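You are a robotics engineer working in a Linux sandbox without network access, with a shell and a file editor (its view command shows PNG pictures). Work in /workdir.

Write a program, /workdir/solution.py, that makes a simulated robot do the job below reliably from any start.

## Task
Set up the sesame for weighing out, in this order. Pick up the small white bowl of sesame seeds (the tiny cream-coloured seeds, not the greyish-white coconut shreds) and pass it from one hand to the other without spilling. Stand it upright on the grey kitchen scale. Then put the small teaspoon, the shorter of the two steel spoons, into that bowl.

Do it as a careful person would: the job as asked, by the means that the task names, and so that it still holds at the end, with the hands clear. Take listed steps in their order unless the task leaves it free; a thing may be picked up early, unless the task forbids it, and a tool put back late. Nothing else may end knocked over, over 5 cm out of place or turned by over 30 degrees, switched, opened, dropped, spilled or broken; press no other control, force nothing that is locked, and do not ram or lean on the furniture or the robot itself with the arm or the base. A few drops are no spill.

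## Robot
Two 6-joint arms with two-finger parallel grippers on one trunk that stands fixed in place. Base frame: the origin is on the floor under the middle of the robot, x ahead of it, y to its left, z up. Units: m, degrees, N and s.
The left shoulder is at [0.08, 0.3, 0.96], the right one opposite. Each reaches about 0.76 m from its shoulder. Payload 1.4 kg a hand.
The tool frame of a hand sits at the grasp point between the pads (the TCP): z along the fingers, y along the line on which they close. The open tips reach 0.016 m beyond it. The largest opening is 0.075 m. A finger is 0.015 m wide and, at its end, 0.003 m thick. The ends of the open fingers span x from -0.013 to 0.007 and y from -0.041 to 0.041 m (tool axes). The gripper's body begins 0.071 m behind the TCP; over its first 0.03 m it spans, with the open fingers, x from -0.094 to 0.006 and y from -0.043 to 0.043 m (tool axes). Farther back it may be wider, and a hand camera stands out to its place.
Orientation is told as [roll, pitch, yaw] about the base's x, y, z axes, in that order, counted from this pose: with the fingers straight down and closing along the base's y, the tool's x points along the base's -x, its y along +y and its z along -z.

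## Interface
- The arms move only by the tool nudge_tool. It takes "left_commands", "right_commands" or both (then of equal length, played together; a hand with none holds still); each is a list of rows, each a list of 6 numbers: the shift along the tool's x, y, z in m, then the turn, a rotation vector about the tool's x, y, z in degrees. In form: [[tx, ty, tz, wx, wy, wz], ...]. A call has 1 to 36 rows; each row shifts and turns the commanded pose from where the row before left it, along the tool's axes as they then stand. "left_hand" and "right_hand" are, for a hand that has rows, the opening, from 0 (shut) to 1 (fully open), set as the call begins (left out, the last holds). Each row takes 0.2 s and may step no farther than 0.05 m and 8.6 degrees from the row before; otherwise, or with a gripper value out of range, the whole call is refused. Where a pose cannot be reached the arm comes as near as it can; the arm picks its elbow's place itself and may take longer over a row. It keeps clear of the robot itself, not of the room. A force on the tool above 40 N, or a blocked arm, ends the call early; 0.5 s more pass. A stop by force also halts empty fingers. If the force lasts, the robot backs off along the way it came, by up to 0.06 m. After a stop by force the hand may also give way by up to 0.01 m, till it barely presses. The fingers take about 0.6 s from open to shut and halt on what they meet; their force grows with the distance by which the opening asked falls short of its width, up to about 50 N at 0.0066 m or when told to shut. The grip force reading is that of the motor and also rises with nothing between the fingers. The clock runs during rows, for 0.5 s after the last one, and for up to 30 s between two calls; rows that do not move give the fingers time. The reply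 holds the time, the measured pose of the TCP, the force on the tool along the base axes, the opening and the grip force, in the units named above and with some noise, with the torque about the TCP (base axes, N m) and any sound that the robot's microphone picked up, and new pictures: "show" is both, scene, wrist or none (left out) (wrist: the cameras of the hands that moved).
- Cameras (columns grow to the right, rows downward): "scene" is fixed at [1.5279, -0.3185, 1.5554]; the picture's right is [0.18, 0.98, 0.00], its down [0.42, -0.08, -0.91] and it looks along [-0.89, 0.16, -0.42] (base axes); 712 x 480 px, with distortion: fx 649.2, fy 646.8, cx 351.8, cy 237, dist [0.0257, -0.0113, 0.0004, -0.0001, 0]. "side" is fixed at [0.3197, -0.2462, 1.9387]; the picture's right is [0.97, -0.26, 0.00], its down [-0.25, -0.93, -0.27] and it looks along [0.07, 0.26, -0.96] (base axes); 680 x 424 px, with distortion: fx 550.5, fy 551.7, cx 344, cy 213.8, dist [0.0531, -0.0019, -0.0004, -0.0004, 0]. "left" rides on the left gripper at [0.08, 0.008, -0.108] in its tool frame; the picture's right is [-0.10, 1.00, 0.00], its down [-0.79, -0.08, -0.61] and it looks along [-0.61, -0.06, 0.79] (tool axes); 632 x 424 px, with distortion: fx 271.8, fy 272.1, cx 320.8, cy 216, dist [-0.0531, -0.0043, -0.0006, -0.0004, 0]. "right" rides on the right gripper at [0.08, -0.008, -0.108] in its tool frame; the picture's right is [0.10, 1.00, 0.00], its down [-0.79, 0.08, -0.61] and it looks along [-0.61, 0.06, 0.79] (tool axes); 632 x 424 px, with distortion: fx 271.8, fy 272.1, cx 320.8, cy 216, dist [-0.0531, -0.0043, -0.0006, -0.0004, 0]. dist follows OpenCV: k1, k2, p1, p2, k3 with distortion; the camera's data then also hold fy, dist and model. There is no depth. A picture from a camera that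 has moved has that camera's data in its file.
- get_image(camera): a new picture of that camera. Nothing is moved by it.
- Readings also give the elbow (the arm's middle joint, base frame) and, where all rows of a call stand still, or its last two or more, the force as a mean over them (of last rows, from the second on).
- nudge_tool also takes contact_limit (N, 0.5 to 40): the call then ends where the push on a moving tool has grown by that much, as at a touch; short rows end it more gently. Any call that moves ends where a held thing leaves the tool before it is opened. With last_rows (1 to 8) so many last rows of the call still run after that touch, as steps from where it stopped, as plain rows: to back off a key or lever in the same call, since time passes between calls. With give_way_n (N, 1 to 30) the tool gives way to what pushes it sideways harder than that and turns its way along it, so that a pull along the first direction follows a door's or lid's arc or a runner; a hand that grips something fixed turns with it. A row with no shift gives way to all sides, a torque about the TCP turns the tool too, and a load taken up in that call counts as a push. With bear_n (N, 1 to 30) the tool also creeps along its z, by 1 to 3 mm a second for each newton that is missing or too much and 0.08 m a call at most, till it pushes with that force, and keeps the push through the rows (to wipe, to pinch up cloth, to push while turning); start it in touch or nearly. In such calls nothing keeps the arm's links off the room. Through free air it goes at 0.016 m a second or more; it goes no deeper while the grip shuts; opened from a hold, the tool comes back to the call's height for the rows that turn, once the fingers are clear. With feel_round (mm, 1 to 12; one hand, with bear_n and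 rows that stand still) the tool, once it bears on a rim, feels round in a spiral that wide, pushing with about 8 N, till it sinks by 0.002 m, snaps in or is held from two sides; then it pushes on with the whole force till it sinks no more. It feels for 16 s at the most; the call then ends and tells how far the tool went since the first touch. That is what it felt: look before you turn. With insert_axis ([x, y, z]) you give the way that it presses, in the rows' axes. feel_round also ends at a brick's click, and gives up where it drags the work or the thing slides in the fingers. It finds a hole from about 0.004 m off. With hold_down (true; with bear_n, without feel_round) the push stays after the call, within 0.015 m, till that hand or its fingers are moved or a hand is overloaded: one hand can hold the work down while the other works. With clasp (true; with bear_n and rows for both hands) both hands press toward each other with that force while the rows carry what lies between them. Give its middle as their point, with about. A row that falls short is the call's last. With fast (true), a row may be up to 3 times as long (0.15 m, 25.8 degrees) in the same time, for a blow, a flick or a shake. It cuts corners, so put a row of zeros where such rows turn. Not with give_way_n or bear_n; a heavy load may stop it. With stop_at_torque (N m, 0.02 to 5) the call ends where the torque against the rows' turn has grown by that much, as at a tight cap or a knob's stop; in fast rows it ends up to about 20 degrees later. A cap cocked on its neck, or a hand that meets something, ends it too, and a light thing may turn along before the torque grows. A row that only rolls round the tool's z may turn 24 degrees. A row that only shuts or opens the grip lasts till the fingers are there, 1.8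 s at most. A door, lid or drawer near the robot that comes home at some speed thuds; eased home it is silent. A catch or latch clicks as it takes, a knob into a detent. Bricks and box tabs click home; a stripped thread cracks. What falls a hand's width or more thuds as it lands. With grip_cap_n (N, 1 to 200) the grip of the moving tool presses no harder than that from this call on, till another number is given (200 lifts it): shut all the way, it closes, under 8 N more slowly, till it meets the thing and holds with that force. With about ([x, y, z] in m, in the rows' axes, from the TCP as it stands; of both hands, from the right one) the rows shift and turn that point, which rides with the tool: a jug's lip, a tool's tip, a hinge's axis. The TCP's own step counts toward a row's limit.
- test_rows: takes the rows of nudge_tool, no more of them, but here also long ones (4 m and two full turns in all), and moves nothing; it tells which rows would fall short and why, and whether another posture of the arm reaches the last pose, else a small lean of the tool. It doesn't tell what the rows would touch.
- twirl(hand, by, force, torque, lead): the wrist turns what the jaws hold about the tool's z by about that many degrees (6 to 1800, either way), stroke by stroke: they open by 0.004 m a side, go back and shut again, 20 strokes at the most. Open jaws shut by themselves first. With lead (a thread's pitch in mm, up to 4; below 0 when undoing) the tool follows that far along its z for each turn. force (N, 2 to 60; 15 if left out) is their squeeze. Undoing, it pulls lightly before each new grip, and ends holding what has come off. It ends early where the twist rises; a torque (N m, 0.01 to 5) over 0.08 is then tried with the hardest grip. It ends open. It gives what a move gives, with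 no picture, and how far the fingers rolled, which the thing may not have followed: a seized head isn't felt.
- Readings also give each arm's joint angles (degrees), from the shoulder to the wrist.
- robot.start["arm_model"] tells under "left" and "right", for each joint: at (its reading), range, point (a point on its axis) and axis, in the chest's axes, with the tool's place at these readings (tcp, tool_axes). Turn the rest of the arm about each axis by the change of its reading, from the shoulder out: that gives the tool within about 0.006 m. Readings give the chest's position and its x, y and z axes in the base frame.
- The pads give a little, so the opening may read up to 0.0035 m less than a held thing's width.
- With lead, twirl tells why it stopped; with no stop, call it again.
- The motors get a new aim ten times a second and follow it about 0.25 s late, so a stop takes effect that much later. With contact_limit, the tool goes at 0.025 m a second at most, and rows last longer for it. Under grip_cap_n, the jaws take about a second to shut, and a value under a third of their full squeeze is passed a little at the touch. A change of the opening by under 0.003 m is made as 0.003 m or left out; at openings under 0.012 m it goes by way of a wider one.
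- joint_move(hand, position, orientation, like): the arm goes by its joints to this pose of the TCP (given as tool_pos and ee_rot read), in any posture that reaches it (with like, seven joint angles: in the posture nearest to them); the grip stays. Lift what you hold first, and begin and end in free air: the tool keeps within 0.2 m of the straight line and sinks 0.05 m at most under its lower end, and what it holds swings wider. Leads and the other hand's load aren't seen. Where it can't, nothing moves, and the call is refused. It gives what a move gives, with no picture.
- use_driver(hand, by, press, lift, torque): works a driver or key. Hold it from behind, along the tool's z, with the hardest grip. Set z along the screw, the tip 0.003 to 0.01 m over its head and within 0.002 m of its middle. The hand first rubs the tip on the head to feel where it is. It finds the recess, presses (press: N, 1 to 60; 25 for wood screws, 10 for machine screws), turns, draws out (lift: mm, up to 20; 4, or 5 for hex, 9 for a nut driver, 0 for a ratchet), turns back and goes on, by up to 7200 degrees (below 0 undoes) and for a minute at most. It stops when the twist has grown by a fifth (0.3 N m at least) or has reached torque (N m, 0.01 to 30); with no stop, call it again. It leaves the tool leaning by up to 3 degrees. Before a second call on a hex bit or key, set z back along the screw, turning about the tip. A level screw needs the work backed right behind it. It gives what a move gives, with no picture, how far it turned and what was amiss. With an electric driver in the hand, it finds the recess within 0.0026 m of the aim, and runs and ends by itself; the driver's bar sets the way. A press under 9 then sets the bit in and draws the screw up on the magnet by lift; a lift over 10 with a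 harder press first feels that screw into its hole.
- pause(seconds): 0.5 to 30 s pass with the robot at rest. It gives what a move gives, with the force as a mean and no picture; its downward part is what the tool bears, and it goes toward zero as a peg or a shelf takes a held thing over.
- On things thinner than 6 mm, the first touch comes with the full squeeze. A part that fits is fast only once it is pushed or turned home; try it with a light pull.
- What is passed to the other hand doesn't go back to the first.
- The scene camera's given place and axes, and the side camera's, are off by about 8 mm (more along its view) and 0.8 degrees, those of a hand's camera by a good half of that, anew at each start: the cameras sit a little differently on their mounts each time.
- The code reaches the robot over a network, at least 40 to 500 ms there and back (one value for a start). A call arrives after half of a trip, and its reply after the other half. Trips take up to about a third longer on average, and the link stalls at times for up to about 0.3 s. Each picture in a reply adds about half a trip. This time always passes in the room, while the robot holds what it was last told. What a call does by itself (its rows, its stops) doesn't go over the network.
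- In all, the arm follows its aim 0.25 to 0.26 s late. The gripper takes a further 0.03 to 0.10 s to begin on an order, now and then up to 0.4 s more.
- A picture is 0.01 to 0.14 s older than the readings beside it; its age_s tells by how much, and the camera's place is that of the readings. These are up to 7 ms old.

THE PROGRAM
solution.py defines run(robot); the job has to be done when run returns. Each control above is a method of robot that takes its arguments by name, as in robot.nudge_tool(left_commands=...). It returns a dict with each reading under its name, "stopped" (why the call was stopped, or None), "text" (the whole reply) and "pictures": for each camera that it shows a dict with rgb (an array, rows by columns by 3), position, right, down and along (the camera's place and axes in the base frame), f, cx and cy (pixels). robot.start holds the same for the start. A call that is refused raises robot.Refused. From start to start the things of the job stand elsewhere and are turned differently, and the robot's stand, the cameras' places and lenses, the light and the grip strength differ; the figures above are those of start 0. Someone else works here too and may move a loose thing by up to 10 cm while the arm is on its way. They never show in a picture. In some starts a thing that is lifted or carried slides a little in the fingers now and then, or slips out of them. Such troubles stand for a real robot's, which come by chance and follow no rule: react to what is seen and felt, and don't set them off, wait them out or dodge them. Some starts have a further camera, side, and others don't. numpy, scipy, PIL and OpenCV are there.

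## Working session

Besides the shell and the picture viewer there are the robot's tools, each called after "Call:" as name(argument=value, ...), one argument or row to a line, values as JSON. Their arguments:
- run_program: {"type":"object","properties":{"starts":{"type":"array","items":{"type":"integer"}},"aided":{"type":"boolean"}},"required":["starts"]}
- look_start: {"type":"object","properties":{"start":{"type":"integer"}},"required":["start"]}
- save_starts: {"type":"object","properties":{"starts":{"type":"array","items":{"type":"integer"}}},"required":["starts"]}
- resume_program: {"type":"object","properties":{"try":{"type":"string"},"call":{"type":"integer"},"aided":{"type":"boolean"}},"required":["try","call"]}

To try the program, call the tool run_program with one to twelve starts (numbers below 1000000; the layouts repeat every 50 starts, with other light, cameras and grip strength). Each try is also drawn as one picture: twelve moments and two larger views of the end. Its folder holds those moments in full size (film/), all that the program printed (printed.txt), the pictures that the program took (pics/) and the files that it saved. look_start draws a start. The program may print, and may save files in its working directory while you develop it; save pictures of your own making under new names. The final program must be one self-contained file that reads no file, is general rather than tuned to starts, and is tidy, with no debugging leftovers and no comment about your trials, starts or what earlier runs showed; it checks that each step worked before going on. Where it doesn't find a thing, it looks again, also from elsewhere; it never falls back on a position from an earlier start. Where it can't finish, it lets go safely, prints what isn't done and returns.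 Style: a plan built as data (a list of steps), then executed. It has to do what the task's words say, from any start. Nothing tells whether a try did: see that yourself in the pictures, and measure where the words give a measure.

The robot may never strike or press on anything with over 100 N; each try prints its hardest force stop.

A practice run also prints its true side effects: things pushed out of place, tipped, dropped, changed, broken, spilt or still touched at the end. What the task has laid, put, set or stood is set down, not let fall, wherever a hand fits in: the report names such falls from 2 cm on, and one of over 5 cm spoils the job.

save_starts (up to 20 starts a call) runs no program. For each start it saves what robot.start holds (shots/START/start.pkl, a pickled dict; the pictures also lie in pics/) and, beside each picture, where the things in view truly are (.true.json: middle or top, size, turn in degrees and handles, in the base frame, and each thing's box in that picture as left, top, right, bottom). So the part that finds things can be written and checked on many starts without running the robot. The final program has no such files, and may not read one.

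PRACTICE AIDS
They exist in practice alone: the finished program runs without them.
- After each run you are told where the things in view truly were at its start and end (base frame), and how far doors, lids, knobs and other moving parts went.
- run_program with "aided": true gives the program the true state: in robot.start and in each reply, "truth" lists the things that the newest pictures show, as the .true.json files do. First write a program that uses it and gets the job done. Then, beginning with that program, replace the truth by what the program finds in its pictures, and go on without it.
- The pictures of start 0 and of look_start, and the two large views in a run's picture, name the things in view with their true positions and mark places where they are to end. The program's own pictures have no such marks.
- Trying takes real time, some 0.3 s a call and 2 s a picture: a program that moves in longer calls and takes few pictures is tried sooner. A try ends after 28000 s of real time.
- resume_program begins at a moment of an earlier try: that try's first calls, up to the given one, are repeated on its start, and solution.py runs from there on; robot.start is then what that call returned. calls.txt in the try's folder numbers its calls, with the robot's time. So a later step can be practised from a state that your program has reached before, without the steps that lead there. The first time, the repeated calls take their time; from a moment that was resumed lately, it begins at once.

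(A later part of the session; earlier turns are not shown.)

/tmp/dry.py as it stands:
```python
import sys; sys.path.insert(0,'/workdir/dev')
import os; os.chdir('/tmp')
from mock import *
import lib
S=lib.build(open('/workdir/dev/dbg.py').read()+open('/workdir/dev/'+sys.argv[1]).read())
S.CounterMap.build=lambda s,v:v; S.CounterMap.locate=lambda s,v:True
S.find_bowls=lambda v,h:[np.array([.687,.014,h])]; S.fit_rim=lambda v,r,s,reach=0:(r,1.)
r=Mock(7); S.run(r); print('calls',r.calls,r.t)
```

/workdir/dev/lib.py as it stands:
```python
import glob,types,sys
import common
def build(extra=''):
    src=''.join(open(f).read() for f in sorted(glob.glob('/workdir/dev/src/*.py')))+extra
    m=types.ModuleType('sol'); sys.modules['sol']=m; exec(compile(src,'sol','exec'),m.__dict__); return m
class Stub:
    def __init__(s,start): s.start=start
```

```bash
cd /workdir; sed -n 1,290p dev/src/60_job.py
```

```text
# ---------------------------------------------------------------- the job

STANDING = (0.01, 0.01, 0, 0, 0)          # how far a standing bowl may be from where it was seen
IN_HAND = (0.008, 0.008, 0.006, 0.08, 0.08)


class Job:
    """What is known of the scene, and the steps of the job."""

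    def __init__(self, robot):
        self.arms = [Arm(robot, name) for name in HANDS]
        self.map = CounterMap()
        self.lenses = {}
        self.other_bowls = []
        self.places = {"bowl": None, "scale": None, "spoon": None}   # where each was last seen
        self.known = set()                                          # those that are believed to be there
        self.bowl_hand = self.spoon_hand = None
        self.mapped = self.passed = self.standing = self.spoon_in = self.checked = False

    def other(self, arm):
        return self.arms[arm is self.arms[0]]

    def note(self, thing, frame):
        if frame is not None:
            self.places[thing] = frame
            self.known.add(thing)

    def miss(self, thing):
        self.known.discard(thing)
        raise Trouble(f"the {thing} is not where it was")

    # ------------------------------------------------------------ keeping clear

    def blocks(self, ignore):
        shapes = {"bowl": bowl_block, "scale": scale_block, "spoon": spoon_block}
        ignore = {ignore, self.bowl_hand and "bowl", self.spoon_hand and "spoon"}
        blocks = [shapes[name](frame) for name, frame in self.places.items() if frame is not None and name not in ignore]
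        return blocks + [bowl_block(rim) for rim in self.other_bowls] + [BACK_OF_COUNTER]

    def gap(self, arm, joints, opening, ignore=None, other=True):
        """The least gap between the arm and anything else. The fingers may touch the thing to ignore."""
        middles, radii = arm_balls(arm, joints, opening)
        gaps = np.min([block.distance(middles) for block in self.blocks(ignore)], axis=0) - radii
        first = 4 if ignore == "spoon" else 0
        gaps[..., first:] = np.minimum(gaps, middles[..., 2] - COUNTER - radii)[..., first:]
        if other:
            mate = self.other(arm)
            gaps = np.minimum(gaps, ball_gaps(middles, radii, *arm_balls(mate, mate.joints, mate.opening, ignore != "bowl")))
        return gaps.min(axis=-1)

    def way(self, arm, joints, width):
        """A path to a posture that keeps clear of everything; None if there is none."""
        ends = np.array([arm.joints, joints])
        lifts = [arm.raised(ends, 0.04), arm.raised(ends, 0.09)]
        vias = POSTURES[np.argsort(length(POSTURES[:, None] - ends).sum(axis=1))[:3000:10]]
        vias = vias[self.gap(arm, vias, width) > 0.06][:30]
        ways = [[]] + [way for start, end in lifts for way in ([start], [end], [start, end])]
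        ways += [[lifts[0][0], via, lifts[0][1]] for via in [*vias, PARK]]
        paths = [np.vstack([np.linspace(a, b, 20) for a, b in zip([ends[0], *way], [*way, joints])]) for way in ways]
        gaps = np.array([self.gap(arm, path, width).min() for path in paths])
        wanted = min(0.025, self.gap(arm, ends, width).min() - 0.003)
        return paths[np.argmax(gaps >= min(wanted, gaps.max()))] if gaps.max() >= min(wanted, 0.01) else None

    def travel(self, arm, joints, opening=None):
        path = self.way(arm, joints, max(arm.opening, opening or 0))
        if path is None:
            raise Trouble(f"the {arm.name} arm finds no free way")
        if np.abs(joints - arm.joints).max() > 0.3:
            arm.drift = np.zeros(6)
        arm.play(path, 0.2 if arm.held is None else 0.12, opening)

    def park(self, *arms):
        """Take these arms back to their sides, first the one that is less hemmed in."""
        arms = [arm for arm in arms if np.abs(arm.joints - PARK).max() > 0.1]
        for arm in sorted(arms, key=lambda arm: self.way(arm, PARK, arm.opening) is None):
            self.travel(arm, PARK)

    # ------------------------------------------------------------ looking

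    def look(self, arm):
        """A picture located on the map; it also tells where the hand really is."""
        view, mate = arm.snap(), self.other(arm)
        view.hide(*arm_balls(mate, mate.joints, mate.opening, cargo=False))
        if self.map.locate(view):
            arm.drift = difference(view.pose @ inverse(arm.eye), arm.chain.forward(arm.joints))
        return view

    def watch(self, arms, middle, radius, used=()):
        """Take a free hand to a good view of a disc, away from the views used before, and look."""
        x, y = combos(*[np.linspace(-radius, radius, 7)] * 2)
        points = middle + np.column_stack([x, y, 0 * x])[np.hypot(x, y) < 1.1 * radius]
        options = []
        for arm in arms:
            lens, mate = self.lenses[arm], self.other(arm)
            cameras = arm.chain.forward(POSTURES) @ arm.eye
            seen = lens.shows(lens.project(points, cameras))
            scores = seen.mean(axis=1) - 150 * lens.detail(points, cameras).mean(axis=1)
            scores -= 0.03 * np.abs(POSTURES - arm.joints).max(axis=1) + (cameras[:, 2, 3] < COUNTER + 0.2)
            for view in used:
                scores -= 0.5 * (length(cameras[:, :3, 3] - view.pose[:3, 3]) < 0.1)
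            top = best_of(scores, 1500)
            gaps = self.gap(arm, POSTURES[top], MAX_OPENING)
            scores[top] += 2 * np.minimum(gaps, 0.08)
            top = top[gaps > 0.035][:300]
            sights = points[:, None] + (cameras[top, None, None, :3, 3] - points[:, None]) * np.linspace(0, 1, 8)[:, None]
            hidden = (ball_gaps(sights, 0, *arm_balls(mate, mate.joints, mate.opening, cargo=False)) < 0).any(axis=-1)
            options += [(score, arm, POSTURES[index])
                        for index, score in zip(top, scores[top] - (hidden & seen[top]).mean(axis=1))]
        for _, arm, joints in sorted(options, key=lambda option: -option[0])[:150:6]:
            if self.way(arm, joints, MAX_OPENING) is not None:
                self.travel(arm, joints, MAX_OPENING)
                return self.look(arm)
        raise Trouble("there is no free place to look from")

    def search(self, thing, finder):
        """Look for a thing from more and more places, first round where it was last seen."""
        free = [arm for arm in self.arms if arm.held is None]
        middles = [np.array([0.52, y, COUNTER]) for y in (0.0, 0.25, -0.25)]
        if self.places[thing] is not None:
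            middles = [self.places[thing][:3, 3]] * 3 + middles
        views = []
        for middle in middles:
            self.park(*free)
            views.append(self.watch(free, middle, 0.16, views))
            self.note(thing, finder(views))
            if thing in self.known:
                return
        raise Trouble(f"the {thing} is not to be seen")

    def sesame_in(self, views):
        """The rim of the sesame bowl, on the counter or on the scale; None if it isn't seen."""
        middles = find_bowls(views, RIM_ON_COUNTER)
        if self.places["scale"] is not None:
            top = scale_block(self.places["scale"])
            middles = [middle for middle in middles if top.outside(middle) > 0]
            middles += [middle for middle in find_bowls(views, RIM_ON_SCALE) if top.outside(middle) < 0]
        shares = [creaminess(views, middle) for middle in middles]
        if max(shares, default=0) < 0.55:
            return None
        sesame = middles.pop(int(np.argmax(shares)))
        if not self.mapped:
            self.other_bowls = [level(middle, 0.0) for middle in middles]
        return level(sesame, 0.0)

    def see_bowl(self, view):
        """Refine the bowl's pose, standing or held, from a view."""
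        holder = self.bowl_hand
        if holder is None:
            rim, share = fit_rim([view], self.places["bowl"], STANDING, 0.008)
        else:
            self.check_hold(holder)
            rim, share = fit_rim([view], holder.pose @ holder.held, IN_HAND, 0.012)
        self.last_share = share
        if share > 0.4:
            self.places["bowl"] = rim
            if holder is not None:
                holder.held = inverse(holder.pose) @ rim
        return share > 0.4

    def check_hold(self, arm):
        arm.read(arm.robot.pause(seconds=0.5))
        if not arm.gripping:
            raise Trouble(f"the {arm.name} hand holds nothing")

    # ------------------------------------------------------------ steps: the scene

    def survey(self):
        views = []
        for arm in self.arms:
            arm.rise(max(0.0, COUNTER + 0.115 - arm.pose[2, 3]), MAX_OPENING)
            arm.play(PARK)
        for arm in self.arms:
            own = []
            for joints in SURVEY:
                arm.play(joints)
                own.append(arm.snap())
            arm.play(PARK)
            find_fingers(arm, own)
            self.lenses[arm] = own[0]
            views += own
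        views = self.map.build(views)
        self.note("scale", find_scale(views))
        self.note("bowl", self.sesame_in(views))
        self.note("spoon", find_spoon(views))
        self.mapped = True

    def seek_bowl(self):
        self.search("bowl", self.sesame_in)
        self.standing = self.passed and self.bowl_on_scale()

    def seek_scale(self):
        self.search("scale", find_scale)

    def seek_spoon(self):
        self.search("spoon", find_spoon)

    def bowl_on_scale(self):
        return scale_block(self.places["scale"]).outside(self.places["bowl"][:3, 3]) < -0.05

    # ------------------------------------------------------------ steps: the bowl

    def rate_pinches(self, arm, rim, azimuths, leans):
        """Rim grasps, how good each is, and the joints at them and above them."""
        azimuth, lean, flip = combos(np.radians(azimuths), np.radians(leans), [-1, 1])
        grasps = rim_grasps(azimuth, lean, flip)
        joints, room = arm.reach(rim @ grasps)
        above, room_above = arm.solve(rim @ off_rim(grasps), joints)
        scores = comfort(np.minimum(room, room_above), self.gap(arm, joints, PINCH_OPENING, "bowl", other=False))
        return grasps, scores - 0.2 * np.abs(lean - 0.2), joints, above

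    def pinch_bowl(self, arm, grasp):
        """From above the grasp, go down astride the wall and shut the fingers."""
        rim = self.places["bowl"]
        arm.glide(rim @ off_rim(grasp, 0.03), rim @ grasp, speed=0.05)
        arm.settle(rim @ grasp, 0.002)
        arm.grip(0.0)
        arm.held, arm.cargo = inverse(grasp), BOWL_BALLS
        if not arm.gripping:
            self.leave_bowl(arm)
            return False
        arm.load = placed(arm.held, -0.025 * UP[None])[0]
        return True

    def leave_bowl(self, arm):
        grasp = inverse(arm.held)
        arm.forget_thing()
        arm.play(arm.joints, opening=0.022)
        arm.grip(0.022)
        arm.glide(arm.pose @ inverse(grasp) @ off_rim(grasp), speed=0.06)

    def pick_bowl(self):
        """Lift the bowl with the hand that suits; if the other could not place it, first bring it nearer."""
        target = level(self.places["scale"][:3, 3] + BOWL_HEIGHT * UP, 0.0)
        options = []
        for arm in self.arms:
            grasps, scores, _, above = self.rate_pinches(arm, self.places["bowl"], np.arange(0, 360, 5), np.arange(0, 61, 5))
            placer = arm if self.passed else self.other(arm)
            placing = max(-1, self.rate_pinches(placer, target, np.arange(0, 360, 15), [0, 15, 30, 45])[1].max())
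            options += [(scores[index] + placing, placing > 0.1, arm, grasps[index], above[index]) for index in best_of(scores, 1)]
        if not options:
            raise Trouble("the bowl is out of reach")
        _, suits, arm, grasp, above = max(options, key=lambda option: option[0])
        self.park(self.other(arm))
        self.travel(arm, above, PINCH_OPENING)
        for _ in range(2):
            if not self.see_bowl(self.look(arm)):
                self.miss("bowl")
            hover = self.places["bowl"] @ off_rim(grasp)
            if length(hover[:3, 3] - arm.pose[:3, 3]) < 0.008:
                break
            arm.glide(hover)
        if not self.pinch_bowl(arm, grasp):
            self.miss("bowl")
        self.bowl_hand = arm
        rim = self.places["bowl"]
        lift = (RIM_CARRIED - rim[2, 3]) / np.cos(np.radians(WALL_LEAN))
        self.carry(arm, (rim @ off_rim(grasp, lift) @ arm.held)[:2, 3], yaw_of(rim), speed=0.05)
        self.check_hold(arm)
        if not suits:
            self.set_bowl_aside()

    def carry(self, arm, spot, yaw, speed=0.08, height=RIM_CARRIED):
        goal = level([*spot, height], yaw) @ inverse(arm.held)
        arm.glide(goal, speed=speed)
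        arm.settle(goal, 0.003)

    def rate_carries(self, arm, spot):
        """Turns of the held bowl over a spot, how good each is, and the joints."""
        now = yaw_of(arm.pose @ arm.held)
        turns = np.radians(np.arange(-150, 151, 10))
        joints, room = arm.reach(level([*spot, RIM_CARRIED], now + turns) @ inverse(arm.held))
        scores = comfort(room - 0.04, self.gap(arm, joints, 0.004, other=False))
        return now + turns, scores - 0.03 * np.abs(turns), joints

    def can_carry(self, arm, spot, yaw):
        path = arm.line(level([*spot, RIM_CARRIED], yaw) @ inverse(arm.held))
        if path is None:
            return False
        gaps = self.gap(arm, path, 0.004)
        return gaps.min() > min(0.005, gaps[0] - 0.004)

    def plan_passing(self):
        """A spot and turn for the bowl, and the taker's grasp in its frame, with the hands well apart."""
        giver, taker = self.bowl_hand, self.other(self.bowl_hand)
        azimuths, leans = np.arange(0, 360, 15), [0, 15, 30, 45]
        target = level(self.places["scale"][:3, 3] + BOWL_HEIGHT * UP, 0.0)
        placing = self.rate_pinches(taker, target, azimuths, leans)[1].reshape(len(azimuths), -1).max(axis=0)
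        options = []
        for spot in np.column_stack(combos([0.48, 0.53], [-0.12, -0.06, 0.0, 0.06, 0.12])):
            rim = level([*spot, RIM_CARRIED], 0.0)
```

```bash
cd /workdir; sed -n 290,540p dev/src/60_job.py
```

```text
            rim = level([*spot, RIM_CARRIED], 0.0)
            yaws, give_scores, give_joints = self.rate_carries(giver, spot)
            grasps, take_scores, take_joints, above = self.rate_pinches(taker, rim, azimuths, leans)
            take_scores += 0.5 * np.tile(placing, len(azimuths))
            gives, takes = best_of(give_scores, 16), best_of(take_scores, 60)
            middles, radii = arm_balls(giver, give_joints[gives, None], PINCH_OPENING, cargo=False)
            apart = np.minimum(*(ball_gaps(middles, radii, *arm_balls(taker, joints[takes], PINCH_OPENING)).min(axis=-1)
                                 for joints in (take_joints, above)))
            flat = min(abs(block.outside(rim[:3, 3])) for block in self.blocks("bowl"))
            scores = give_scores[gives, None] + take_scores[takes] + 2 * min(flat, 0.05)
            scores += np.where(apart > 0.012, 8 * np.minimum(apart, 0.05), -np.inf)
            for index in best_of(scores.ravel(), 4):
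                give, take = gives[index // len(takes)], takes[index % len(takes)]
                grasp = level(np.zeros(3), -yaws[give]) @ grasps[take]
                options.append((scores.flat[index], spot, yaws[give], grasp, above[take]))
        for _, spot, yaw, grasp, above in sorted(options, key=lambda option: -option[0]):
            if self.can_carry(giver, spot, yaw):
                return spot, yaw, grasp, above
        raise Trouble("there is no place to pass the bowl")

    def pass_bowl(self):
        giver, taker = self.bowl_hand, self.other(self.bowl_hand)
        self.park(taker)
        spot, yaw, grasp, above = self.plan_passing()
        self.carry(giver, spot, yaw)
        self.travel(taker, above, PINCH_OPENING)
        for _ in range(4):
            if not self.see_bowl(self.look(taker)):
                self.see_bowl(self.watch([taker], (giver.pose @ giver.held)[:3, 3], 0.07))
                raise Trouble("the held bowl cannot be made out")
            rim = self.places["bowl"]
            if tilt_of(rim) > 4 or abs(rim[2, 3] - RIM_CARRIED) > 0.008:
                self.carry(giver, spot, yaw)
            elif length((rim @ off_rim(grasp))[:3, 3] - taker.pose[:3, 3]) > 0.008:
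                taker.glide(rim @ off_rim(grasp))
            else:
                break
        else:
            raise Trouble("the bowl does not keep still")
        if not self.pinch_bowl(taker, grasp):
            raise Trouble("the second hand missed the bowl")
        taker.play(taker.joints)
        self.bowl_hand = taker
        self.leave_bowl(giver)
        self.check_hold(taker)
        self.passed = True

    def stand_bowl(self):
        watcher = self.other(self.bowl_hand)
        for _ in range(4):
            self.park(watcher)
            spot, yaw = self.carry_to_best([self.places["scale"][:2, 3]])
            view = self.watch([watcher], self.places["scale"][:3, 3] + 0.02 * UP, 0.13)
            self.see_bowl(view)
            scale = find_scale([view])
            if scale is None:
                self.miss("scale")
            self.note("scale", scale)
            if length(scale[:2, 3] - spot) < 0.02:
                break
        else:
            raise Trouble("the scale does not stay put")
        self.put_bowl_down(spot, yaw, RIM_ON_SCALE)
        if not self.see_bowl(self.look(watcher)) or not self.bowl_on_scale():
            self.miss("bowl")
        self.standing = True

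    def carry_to_best(self, spots):
        """Carry the bowl, turned as suits the arm, to the first of the spots that it can get to."""
        arm = self.bowl_hand
        for spot in spots:
            yaws, scores, _ = self.rate_carries(arm, spot)
            for yaw in yaws[best_of(scores, 12)]:
                if self.can_carry(arm, spot, yaw):
                    self.carry(arm, spot, yaw)
                    return spot, yaw
        raise Trouble("the place for the bowl is out of reach")

    def put_bowl_down(self, spot, yaw, height):
        """Lower the bowl, let what is under it take its weight, and let go."""
        arm = self.bowl_hand
        self.carry(arm, spot, yaw, 0.04, height + 0.008)
        goal = level([*spot, height - 0.001], yaw) @ inverse(arm.held)
        arm.glide(goal, speed=0.03)
        arm.load = None
        arm.glide(goal, speed=0.02)
        self.bowl_hand = None
        self.note("bowl", level([*spot, height], yaw))
        self.leave_bowl(arm)

    def free_spots(self, thing, room):
        """Places on the bare counter, those that both hands reach best first."""
        spots = np.column_stack(combos(np.arange(0.49, 0.62, 0.02), np.arange(-0.3, 0.31, 0.02), [COUNTER]))
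        spots = spots[np.min([block.outside(spots) for block in self.blocks(thing)], axis=0) > room]
        return spots[np.argsort(length(spots[:, :2] - [0.4, 0]))]

    def set_bowl_aside(self):
        self.park(self.other(self.bowl_hand))
        self.put_bowl_down(*self.carry_to_best(self.free_spots("bowl", BOWL_RADIUS + 0.01)[:24:3, :2]), RIM_ON_COUNTER)

    # ------------------------------------------------------------ steps: the teaspoon

    def rate_rests(self, arm, grasps):
        """For each grasp on the spoon and each way to lay it in the bowl: how good, and the joints above."""
        yaw, roll = combos(np.radians(np.arange(0, 360, 20)), np.radians([-45, -30, -15, 0, 15, 30, 45]))
        rests = spoon_rests(yaw, roll)
        goals = (self.places["bowl"] @ rests @ grasps[:, None]).reshape(-1, 4, 4)
        joints, room = arm.reach(goals)
        above, room_above = arm.solve(shifted(goals, HOVER * UP), joints)
        scores = comfort(np.minimum(room, room_above), self.gap(arm, joints, PINCH_OPENING, "bowl", other=False))
        shape = (len(grasps), len(rests))
        return rests, scores.reshape(shape) - 0.2 * np.abs(roll), above.reshape(shape + (6,))

    def pick_spoon(self):
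        spoon = self.places["spoon"]
        pitch, roll, flip = combos(np.radians(np.arange(-40, 41, 10)), np.radians([-24, -12, 0, 12, 24]), [-1, 1])
        grasps = spoon_grasps(pitch, roll, flip)
        hovers = shifted(grasps, HOVER * UP + np.outer(flip < 0, [0.04, 0, 0]))
        options = []
        for arm in self.arms:
            joints, room = arm.reach(spoon @ grasps)
            above, room_above = arm.solve(spoon @ hovers, joints)
            scores = comfort(np.minimum(room, room_above), self.gap(arm, joints, PINCH_OPENING, "spoon", other=False))
            scores -= 0.15 * np.abs(pitch - 0.2 * flip) + 0.6 * np.abs(roll)
            good = best_of(scores, 40)
            if len(good):
                scores[good] += self.rate_rests(arm, grasps[good])[1].max(axis=1)
                options += [(scores[index], arm, grasps[index], above[index]) for index in good[best_of(scores[good], 1)]]
        if not options:
            raise Trouble("the teaspoon is out of reach")
        _, arm, grasp, above = max(options, key=lambda option: option[0])
        self.park(self.other(arm))
        self.travel(arm, above, MAX_OPENING)
        spoon, score = refit_spoon([self.look(arm)], spoon, 0.01)
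        self.last_share = score
        if score < 0.5:
            self.miss("spoon")
        self.note("spoon", spoon)
        arm.glide(shifted(spoon @ grasp, 0.02 * UP), opening=PINCH_OPENING)
        self.look(arm)
        arm.glide(shifted(spoon @ grasp, 0.012 * UP), spoon @ grasp, speed=0.04)
        arm.settle(spoon @ grasp)
        arm.grip(0.0)
        if not arm.gripping:
            self.miss("spoon")
        arm.held, arm.cargo, self.spoon_hand = inverse(grasp), SPOON_BALLS, arm
        arm.rise(HOVER)
        self.check_hold(arm)

    def lay_spoon(self):
        arm = self.spoon_hand
        watcher, grasp = self.other(arm), inverse(arm.held)
        self.park(watcher)
        rests, scores, above = self.rate_rests(arm, grasp[None])
        choice = best_of(scores[0] - 0.03 * np.abs(above[0] - arm.joints).max(axis=1), 1)
        if not len(choice):
            raise Trouble("the bowl is out of reach")
        self.travel(arm, above[0, choice[0]])
        self.look(arm)
        if not self.see_bowl(self.watch([watcher], self.places["bowl"][:3, 3], 0.08)):
            self.miss("bowl")
        goal = self.places["bowl"] @ rests[choice[0]] @ grasp
        arm.glide(shifted(goal, 0.04 * UP), shifted(goal, 0.008 * UP), speed=0.05)
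        arm.settle(shifted(goal, 0.006 * UP), 0.002)
        arm.glide(goal, speed=0.02)
        self.check_hold(arm)
        arm.grip(0.022)
        arm.forget_thing()
        self.spoon_hand, self.spoon_in = None, True
        self.note("spoon", level(placed(goal @ inverse(grasp), np.array([[-0.025, 0, 0.005]]))[0], yaw_of(goal @ inverse(grasp))))
        arm.rise(0.06)

    def finish(self):
        self.park(*self.arms)
        view = self.watch(self.arms, self.places["bowl"][:3, 3], 0.12)
        self.see_bowl(view)
        self.park(view.arm)
        self.checked = True

    # ------------------------------------------------------------ when something goes wrong

    def recover(self):
        """Take note of what has slipped away, and bring the empty hands up into free air."""
        for arm in self.arms:
            arm.read(arm.robot.pause(seconds=0.5))
            if arm.held is not None and not arm.gripping:
                self.lose_thing(arm)
        for arm in self.arms:
            if arm.held is None and self.mapped and self.gap(arm, arm.joints, arm.opening) < 0.02:
                arm.grip(max(arm.opening, 0.022))
                arm.rise(HOVER)

    def lose_thing(self, arm):
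        last = arm.pose @ arm.held
        if arm is self.bowl_hand:
            self.places["bowl"], self.bowl_hand = level([*last[:2, 3], RIM_ON_COUNTER], 0.0), None
            self.known.discard("bowl")
        if arm is self.spoon_hand:
            self.places["spoon"], self.spoon_hand = level([*last[:2, 3], COUNTER], yaw_of(last)), None
            self.known.discard("spoon")
        arm.forget_thing()

    def let_go(self):
        self.park(*self.arms)


@dataclass
class Step:
    words: str
    act: callable
    done: callable


PLAN = [
    Step("map the counter", Job.survey, lambda job: job.mapped),
    Step("find the scale", Job.seek_scale, lambda job: "scale" in job.known),
    Step("find the sesame bowl", Job.seek_bowl, lambda job: "bowl" in job.known),
    Step("pick up the bowl", Job.pick_bowl, lambda job: job.bowl_hand is not None or job.standing),
    Step("pass the bowl to the other hand", Job.pass_bowl, lambda job: job.passed),
    Step("stand the bowl on the scale", Job.stand_bowl, lambda job: job.standing),
    Step("find the teaspoon", Job.seek_spoon, lambda job: "spoon" in job.known),
    Step("pick up the teaspoon", Job.pick_spoon, lambda job: job.spoon_hand is not None or job.spoon_in),
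    Step("put the teaspoon into the bowl", Job.lay_spoon, lambda job: job.spoon_in),
    Step("check the result and clear the hands", Job.finish, lambda job: job.checked),
]
MOST_TROUBLES = 8


def run(robot):
    job, troubles = Job(robot), 0
    for _ in range(len(PLAN) * (MOST_TROUBLES + 1)):
        step = next((step for step in PLAN if not step.done(job)), None)
        if step is None:
            print("Done: the sesame bowl stands on the scale with the teaspoon in it.")
            return
        try:
            step.act(job)
        except (Trouble, robot.Refused) as trouble:
            print(f"Could not {step.words}: {trouble}.")
            troubles += 1
            with suppress(Trouble, robot.Refused):
                job.recover()
            if troubles > MOST_TROUBLES:
                break
    with suppress(Trouble, robot.Refused):
        job.let_go()
    print("Not done: " + "; ".join(step.words for step in PLAN if not step.done(job)) + ".")
```

```bash
cd /workdir; ls runs/008_start0 runs/008_start0/pics runs/008_start0/film; grep -v '^\[[0-9]*\] \(glide\|travel\)' runs/008_start0/notes.txt | cut -c1-260
```

```text
runs/008_start0:
cal.pkl
calls.txt
film
film.png
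log.pkl
notes.txt
pics
printed.txt
solution.py

runs/008_start0/film:
00_0s.png
01_19s.png
02_35s.png
03_53s.png
04_74s.png
05_111s.png
06_125s.png
07_148s.png
08_185s.png
09_222s.png
10_248s.png
11_283s.png

runs/008_start0/pics:
000_left.json
000_left.png
000_right.json
000_right.png
000_scene.json
000_scene.png
000_side.json
000_side.png
009_left.json
009_left.png
012_left.json
012_left.png
016_left.json
016_left.png
020_left.json
020_left.png
025_left.json
025_left.png
030_right.json
030_right.png
034_right.json
034_right.png
038_right.json
038_right.png
042_right.json
042_right.png
047_right.json
047_right.png
053_left.json
053_left.png
068_right.json
068_right.png
072_right.json
072_right.png
094_left.json
094_left.png
103_left.json
103_left.png
113_left.json
113_left.png
118_left.json
118_left.png
121_left.json
121_left.png
129_left.json
129_left.png
133_right.json
133_right.png
145_right.json
145_right.png
[0] ===== map the counter t 0.0
[38] note scale (array([ 0.403, -0.195,  0.918]), 24) 0.79
[38] note bowl (array([0.634 , 0.0555, 0.9485]), 0) 0.0
[38] note spoon (array([0.4706, 0.1662, 0.9   ]), 139) 0.0
[38]       took 59.7
[38] ===== pick up the bowl t 74.3
[41] look left 365 drift [1.8 2.8 0. ] [0.2 0.1 0.1] bowl=[0.637, 0.064, 0.925],y-90.0,t0,z[0.9, 0.949] scale=[0.408, -0.19, 0.909],y-155.0,t0,z[0.9, 0.918] teaspoon=[0.47, 0.172, 0.907],y142.0,t0,z[0.9, 0.914]
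[41] see_bowl True 0.54 [0.635  0.0573 0.9485] tilt [0. 0.]
[42] settle l p=[0.5821 0.0665 0.9427] q=[ 28  50  46  57  88 -74] F=[-2.7, 1.6, -0.2] o=0.0281 err=[ 1.3 -0.1  0.3] [-0.  -0.1  0.1]
[43] grip 0.0 l p=[0.583  0.0666 0.9434] q=[ 28  50  46  57  88 -74] F=[-2.7, 1.0, 0.6] o=0.0037
[46] settle l p=[0.5645 0.07   0.9844] q=[ 29  46  43  64  88 -73] F=[-1.7, 0.8, -5.1] o=0.0037 err=[ 0.5 -0.3 -1.4] [-0.   0.  -0.1]
[47]       took 52.3
[47] ===== pass the bowl to the other hand t 112.0
[49] settle l p=[0.4389 0.0348 0.9811] q=[ 37  20  85  51  79 -93] F=[4.4, -2.2, -1.1] o=0.0037 err=[ 0.9 -1.1  1.9] [-0.7 -0.3  0. ]
[52] look right 531 drift [ 1.6 -2.6  0.6] [-0.1  0.  -0.3] bowl=[0.48, 0.004, 0.96],y-126.0,t5,z[0.93, 0.989] scale=[0.408, -0.19, 0.909],y-155.0,t0,z[0.9, 0.918] teaspoon=[0.47, 0.172, 0.907],y142.0,t0,z[0.9, 0.914]
[53] see_bowl True 0.81 [0.4843 0.0016 0.982 ] tilt [-0.2 -4.9]
[54] settle l p=[0.4316 0.0327 0.9838] q=[ 36  17  89  48  75 -92] F=[1.4, -2.4, -1.9] o=0.0037 err=[2.6 0.2 1.3] [-0.4 -0.4  0.1]
[56] look right 550 drift [ 1.6 -2.5  0.5] [-0.1  0.  -0.2] bowl=[0.471, -0.001, 0.965],y-126.0,t3,z[0.937, 0.993] scale=[0.408, -0.19, 0.909],y-155.0,t0,z[0.9, 0.918] teaspoon=[0.47, 0.172, 0.907],y142.0,t0,z[0.9, 0.914]
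[57] see_bowl True 0.75 [ 0.4758 -0.0015  0.9868] tilt [-0.3 -1. ]
[60] settle r p=[ 0.4892 -0.0521  0.9794] q=[23 27 78 39 72 20] F=[-1.0, -0.4, -1.2] o=0.0285 err=[ 0.1 -0.   1.2] [ 0. -0. -0.]
[61] grip 0.0 r p=[ 0.4876 -0.0522  0.9793] q=[23 27 78 39 72 17] F=[-0.8, -1.6, -0.2] o=0.0062
[64] grip 0.022 l p=[0.4333 0.0304 0.9883] q=[ 36  16  90  46  75 -92] F=[2.0, -1.2, 0.0] o=0.0219
[66]       took 123.8
[66] ===== stand the bowl on the scale t 147.9
[69] settle r p=[ 0.4178 -0.2447  0.9815] q=[ -4   9 100  50  58 -10] F=[0.9, 1.2, -0.9] o=0.0041 err=[ 1.9 -0.1  1.6] [ 0.3 -0.6 -0.1]
[73] look left 292 drift [ 1.5 -1.4 -4.9] [ 0.9 -0.3 -0.2] bowl=[0.407, -0.189, 0.969],y-136.0,t4,z[0.939, 0.999] scale=[0.43, -0.259, 0.909],y-155.0,t0,z[0.9, 0.918] teaspoon=[0.47, 0.172, 0.907],y142.0,t0,z[0.9, 0.914]
[74] see_bowl True 0.96 [ 0.4015 -0.1904  1.0003] tilt [3.9 0.4]
[74] note scale (array([ 0.424, -0.264,  0.918]), 24) 0.76
[77] settle r p=[ 0.4405 -0.3191  0.9698] q=[-15  16  94  53  54 -23] F=[-4.0, 2.5, 0.6] o=0.0041 err=[1.2 0.6 1.1] [ 0.4 -0.4 -0.3]
[80] look left 400 drift [ 2.2 -0.7 -5.8] [ 0.9 -0.4 -0.2] bowl=[0.431, -0.263, 0.957],y-136.0,t0,z[0.932, 0.982] scale=[0.43, -0.259, 0.909],y-155.0,t0,z[0.9, 0.918] teaspoon=[0.47, 0.172, 0.907],y142.0,t0,z[0.9, 0.914]
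[81] see_bowl True 0.97 [ 0.4223 -0.2612  0.9861] tilt [-0.3  0.5]
[81] note scale (array([ 0.424, -0.264,  0.918]), 24) 0.65
[82] settle r p=[ 0.4416 -0.322   0.9593] q=[-16  16  95  51  53 -23] F=[-0.5, 0.0, 0.4] o=0.0041 err=[ 0.8 -0.3 -1.2] [ 0.3  0.1 -0.1]
[84] note bowl (array([ 0.424 , -0.264 ,  0.9665]), -26) 0.97
[86] grip 0.022 r p=[ 0.4422 -0.3208  0.9534] q=[-16  17  97  49  52 -23] F=[-0.7, 0.8, 1.0] o=0.0221
[89] look left 419 drift [ 1.7 -0.9 -5.9] [ 1.  -0.5 -0.2] bowl=[0.433, -0.267, 0.943],y-137.0,t0,z[0.918, 0.967] scale=[0.43, -0.259, 0.909],y-155.0,t0,z[0.9, 0.918] teaspoon=[0.47, 0.172, 0.907],y142.0,t0,z[0.9, 0.914]
[89] see_bowl True 0.98 [ 0.4256 -0.2704  0.9665] tilt [0. 0.]
[89]       took 220.9
[89] ===== pick up the teaspoon t 212.6
[93] look left 715 drift [-0.5 -0.4  0.5] [-0.2 -0.1 -0.1] bowl=[0.433, -0.267, 0.943],y-137.0,t0,z[0.918, 0.967] scale=[0.43, -0.259, 0.909],y-155.0,t0,z[0.9, 0.918] teaspoon=[0.47, 0.172, 0.907],y142.0,t0,z[0.9, 0.914]
[93] note spoon (array([0.4729, 0.1638, 0.9   ]), 140) 0.95
[96] look left 448 drift [0.6 2.1 0.6] [-0.2 -0.   0.2] bowl=[0.433, -0.267, 0.943],y-137.0,t0,z[0.918, 0.967] scale=[0.43, -0.259, 0.909],y-155.0,t0,z[0.9, 0.918] teaspoon=[0.47, 0.172, 0.907],y142.0,t0,z[0.9, 0.914]
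[97] settle l p=[0.4947 0.1467 0.9183] q=[ 19  35  72  54  83 -19] F=[2.3, -0.4, 2.2] o=0.0281 err=[-0.1 -0.9 -1. ] [ 0.  -0.2 -0.2]
[98] grip 0.0 l p=[0.4951 0.1468 0.9183] q=[ 19  35  72  54  83 -20] F=[3.3, -1.1, 2.9] o=0.0069
[100]       took 14.0
[100] ===== put the teaspoon into the bowl t 236.0
[103] look left 199 drift [ 5.3  1.3 -7.6] [ 1.4 -0.2 -0.2] bowl=[0.433, -0.267, 0.943],y-137.0,t0,z[0.918, 0.967] scale=[0.43, -0.259, 0.909],y-155.0,t0,z[0.9, 0.918] teaspoon=[0.475, -0.253, 1.0],y-168.0,t52,z[0.95, 1.05]
[106] look right 770 drift [-1.   1.  -1.4] [ 0.9 -0.3 -0.1] bowl=[0.433, -0.267, 0.943],y-137.0,t0,z[0.918, 0.967] scale=[0.43, -0.259, 0.909],y-155.0,t0,z[0.9, 0.918] teaspoon=[0.474, -0.253, 1.0],y-168.0,t52,z[0.95, 1.05]
[106] see_bowl True 0.89 [ 0.4256 -0.2719  0.9665] tilt [0. 0.]
[108] settle l p=[ 0.4855 -0.25    0.9981] q=[ 55  52  50  11 111  51] F=[0.4, -0.1, 0.0] o=0.0069 err=[-1.   1.2 -0. ] [ 0.5  0.1 -0.3]
[111] grip 0.022 l p=[ 0.4851 -0.2498  0.9949] q=[ 55  52  52   8 111  51] F=[0.8, -1.0, -0.1] o=0.0219
[111] note spoon (array([ 0.4883, -0.2568,  0.983 ]), -166) 0.89
[112]       took 72.8
[112] ===== check the result and clear the hands t 262.4
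[116] look right 853 drift [-1.7 -0.9 -1.6] [ 0.5  0.2 -0.1] bowl=[0.433, -0.267, 0.943],y-137.0,t0,z[0.918, 0.967] scale=[0.43, -0.259, 0.909],y-155.0,t0,z[0.9, 0.918] teaspoon=[0.477, -0.253, 0.966],y-170.0,t26,z[0.938, 0.994]
[116] see_bowl True 0.97 [ 0.4263 -0.2727  0.9665] tilt [0. 0.]
[117]       took 40.0
```

```bash
cd /workdir; cat dev/common.py dev/scene.py dev/dry.py
```

```text
import pickle, json, glob, os, numpy as np, cv2
def load(n):
    s=pickle.load(open(f'/workdir/shots/{n}/start.pkl','rb'))
    T={}
    for f in glob.glob(f'/workdir/shots/{n}/pics/*.true.json'):
        for t in json.load(open(f))['things']:
            T.setdefault(t['name'],t)
    return s,T
def save(name,rgb): cv2.imwrite('/workdir/view/'+name,cv2.cvtColor(np.ascontiguousarray(rgb),cv2.COLOR_RGB2BGR))
def tile(ims,cols):
    h=max(i.shape[0] for i in ims); w=max(i.shape[1] for i in ims)
    rows=(len(ims)+cols-1)//cols
    o=np.zeros((rows*h,cols*w,3),np.uint8)
    for k,i in enumerate(ims):
        o[k//cols*h:k//cols*h+i.shape[0],k%cols*w:k%cols*w+i.shape[1]]=i
    return o
from kin import *
def camT(p):
    R=np.c_[p['right'],p['down'],p['along']]; U,_,V=np.linalg.svd(R)
    return pose(U@V,p['position'])
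def camK(p): return np.array([[p['f'],0,p['cx']],[0,p.get('fy',p['f']),p['cy']],[0,0,1.]]),np.array(p.get('dist',np.zeros(5)),float)
def proj(p,X,T=None):
    T=camT(p) if T is None else T; K,D=camK(p)
    Xc=(np.atleast_2d(X)-T[:3,3])@T[:3,:3]
    x=Xc[:,:2]/np.maximum(Xc[:,2:],1e-3); r2=(x**2).sum(1,keepdims=True)
    u=x*(1+D[0]*r2+D[1]*r2**2)+np.c_[2*D[2]*x[:,0]*x[:,1]+D[3]*(r2[:,0]+2*x[:,0]**2),D[2]*(r2[:,0]+2*x[:,1]**2)+2*D[3]*x[:,0]*x[:,1]]
    u=u*[K[0,0],K[1,1]]+K[:2,2]
    u[(r2[:,0]>3.2)|(Xc[:,2]<1e-3)]=np.nan
    return u
def circle(c,r,n=60):
    a=np.linspace(0,2*np.pi,n); return np.array(c)+r*np.c_[np.cos(a),np.sin(a),0*a]
def rect(t,z):
    c=np.array(t['centre']);a=np.radians(t['yaw']);u=np.array([np.cos(a),np.sin(a),0]);v=np.array([-u[1],u[0],0]);c[2]=z
    P=[c+u*t['size'][0]/2*i+v*t['size'][1]/2*j for i,j in((1,1),(1,-1),(-1,-1),(-1,1),(1,1))]
    return np.vstack([np.linspace(P[i],P[i+1],15) for i in range(4)])
def draw(im,uv,col=(0,255,0),s=1):
    for u in uv:
        if np.isfinite(u).all() and abs(u).max()<5000: cv2.circle(im,(int(round((u[0]+.5)*s-.5)),int(round((u[1]+.5)*s-.5))),1 if s>1 else 0,col,-1)
def log(run): return pickle.load(open(glob.glob(f'/workdir/runs/{run:03d}_*/log.pkl')[0],'rb'))
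def tr(r,name):
    for x in r.get('truth',[]):
        if x['name']==name: return x
from common import *; import lib,sys,time
np.set_printoptions(precision=3,suppress=True,linewidth=190)
def scene(S,path):
    L=pickle.load(open(path+'/log.pkl','rb')); rb=lib.Stub(L[0]['r']); arms={h:S.Arm(rb,h) for h in S.HANDS}; views=[]; T={}
    n=int(path.split('start')[-1])
    if n%50<40: T=load(n%50)[1]
    for e in L:
        if e['tag'] in('nudge','pause'):
            for a in arms.values(): a.read(e['r'])
        if e['tag']=='image' and e['args']['camera'] in arms and len(views)<10:
            h=e['args']['camera']; views.append(S.View(e['r']['pictures'][h],arms[h]))
        if len(views)==10: break
    M=S.CounterMap(); c=path+'/map.pkl'
    if os.path.exists(c):
        d=pickle.load(open(c,'rb'))
        for h,a in arms.items(): a.offsets,a.eye=d[h]
        for v,p in zip(views,d['poses']): v.pose=p; v.free=v.free_of_hand()
        M.pattern,M.known=d['map']
    else:
        for a in arms.values(): S.find_fingers(a,[v for v in views if v.arm is a])
        t=time.time(); k=M.build(views); print(path,'linked',len(k),round(time.time()-t),[np.round(np.degrees(a.offsets),1) for a in arms.values()])
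        pickle.dump({**{h:(a.offsets,a.eye) for h,a in arms.items()},'poses':[v.pose for v in views],'map':(M.pattern,M.known)},open(c,'wb'))
    return arms,M,views,T
RUNS=sorted(glob.glob('/workdir/runs/007_*'),key=lambda p:int(p.split('start')[-1]))+['/workdir/runs/006_start7']
if __name__=='__main__':
    S=lib.build(); ims=[]
    for p in RUNS:
        arms,M,views,T=scene(S,p)
        B=S.find_bowls(views,.9485); cr=[S.creaminess(views,b) for b in B]; b=B[int(np.argmax(cr))]
        print(p[-8:],len(B),np.sort(cr)[::-1][:3],'err',(b-T['sesame bowl']['centre'])[:2]*1e3)
        g=M.grid(.907); tot=0; w=0
        for v in views:
            c,s=v.flatten(g); k=s/(v.detail(g)+.001)**4; tot=tot+c*k[...,None]; w=w+k
        ims.append(np.clip(tot/(w[...,None]+1e-9)*1.3,0,255).astype(np.uint8)[:360,80:-20][::-1,::-1])
    save('a.png',cv2.resize(tile(ims,3),None,fx=.8,fy=.8,interpolation=cv2.INTER_AREA))
import sys; sys.path.insert(0,'/workdir/dev')
import os; os.chdir('/tmp')
from mock import *
import lib,io,contextlib
def dry(n,verbose=False):
    S=lib.build(open('/workdir/dev/dbg.py').read()); T=load(n)[1]
    def lv(t,z): return S.level([*t['centre'][:2],z],np.radians(t['yaw']))
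    b=np.array(T['sesame bowl']['centre']); w=T.get('walnut bowl',{'centre':np.array(T['walnut piece']['centre'])*0+b+[.007,.115,0]})['centre']
    if abs(T['sesame bowl']['yaw']+90)>2: w=[.694,.129,0]
    S.CounterMap.build=lambda s,v:v; S.CounterMap.locate=lambda s,v:False; S.find_fingers=lambda a,v:None
    B=[np.array([*x[:2],.9485]) for x in(b,w,np.array(w)+[.05,-.216,0])]
    S.find_bowls=lambda v,h:list(B) if h<.95 else []; S.creaminess=lambda v,m:1.*(m is B[0]); S.fit_rim=lambda v,r,s,reach=0:(r,1.)
    S.find_scale=lambda v,*a:lv(T['kitchen scale'],.918); S.find_spoon=lambda v,*a:lv(T['teaspoon'],.9); S.refit_spoon=lambda v,s,r:(s,1.)
    S.BOWL_WEIGHT=0.; S.Arm.STICKING=S.Arm.STICKING*.1; S.spoon_in_bowl=lambda *a:True
    r=Mock(n); t=time.time(); o=io.StringIO()
    with contextlib.redirect_stdout(o): S.run(r)
    g=[l.split('grip 0.0 ')[1].split(' F=')[0] for l in S.NOTES if 'grip 0.0 ' in l]
    print(n,r.calls,round(r.t),round(time.time()-t),o.getvalue()[:300].replace('\n',' | ').replace(': the sesame bowl stands on the scale with the teaspoon in it.',''),[x[0]+x.split('q=')[1] for x in g],flush=True)
    if verbose: print('\n'.join(S.NOTES))
if __name__=='__main__':
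    for n in sys.argv[1:]:
        if n!='-v': dry(int(n),'-v' in sys.argv)
```

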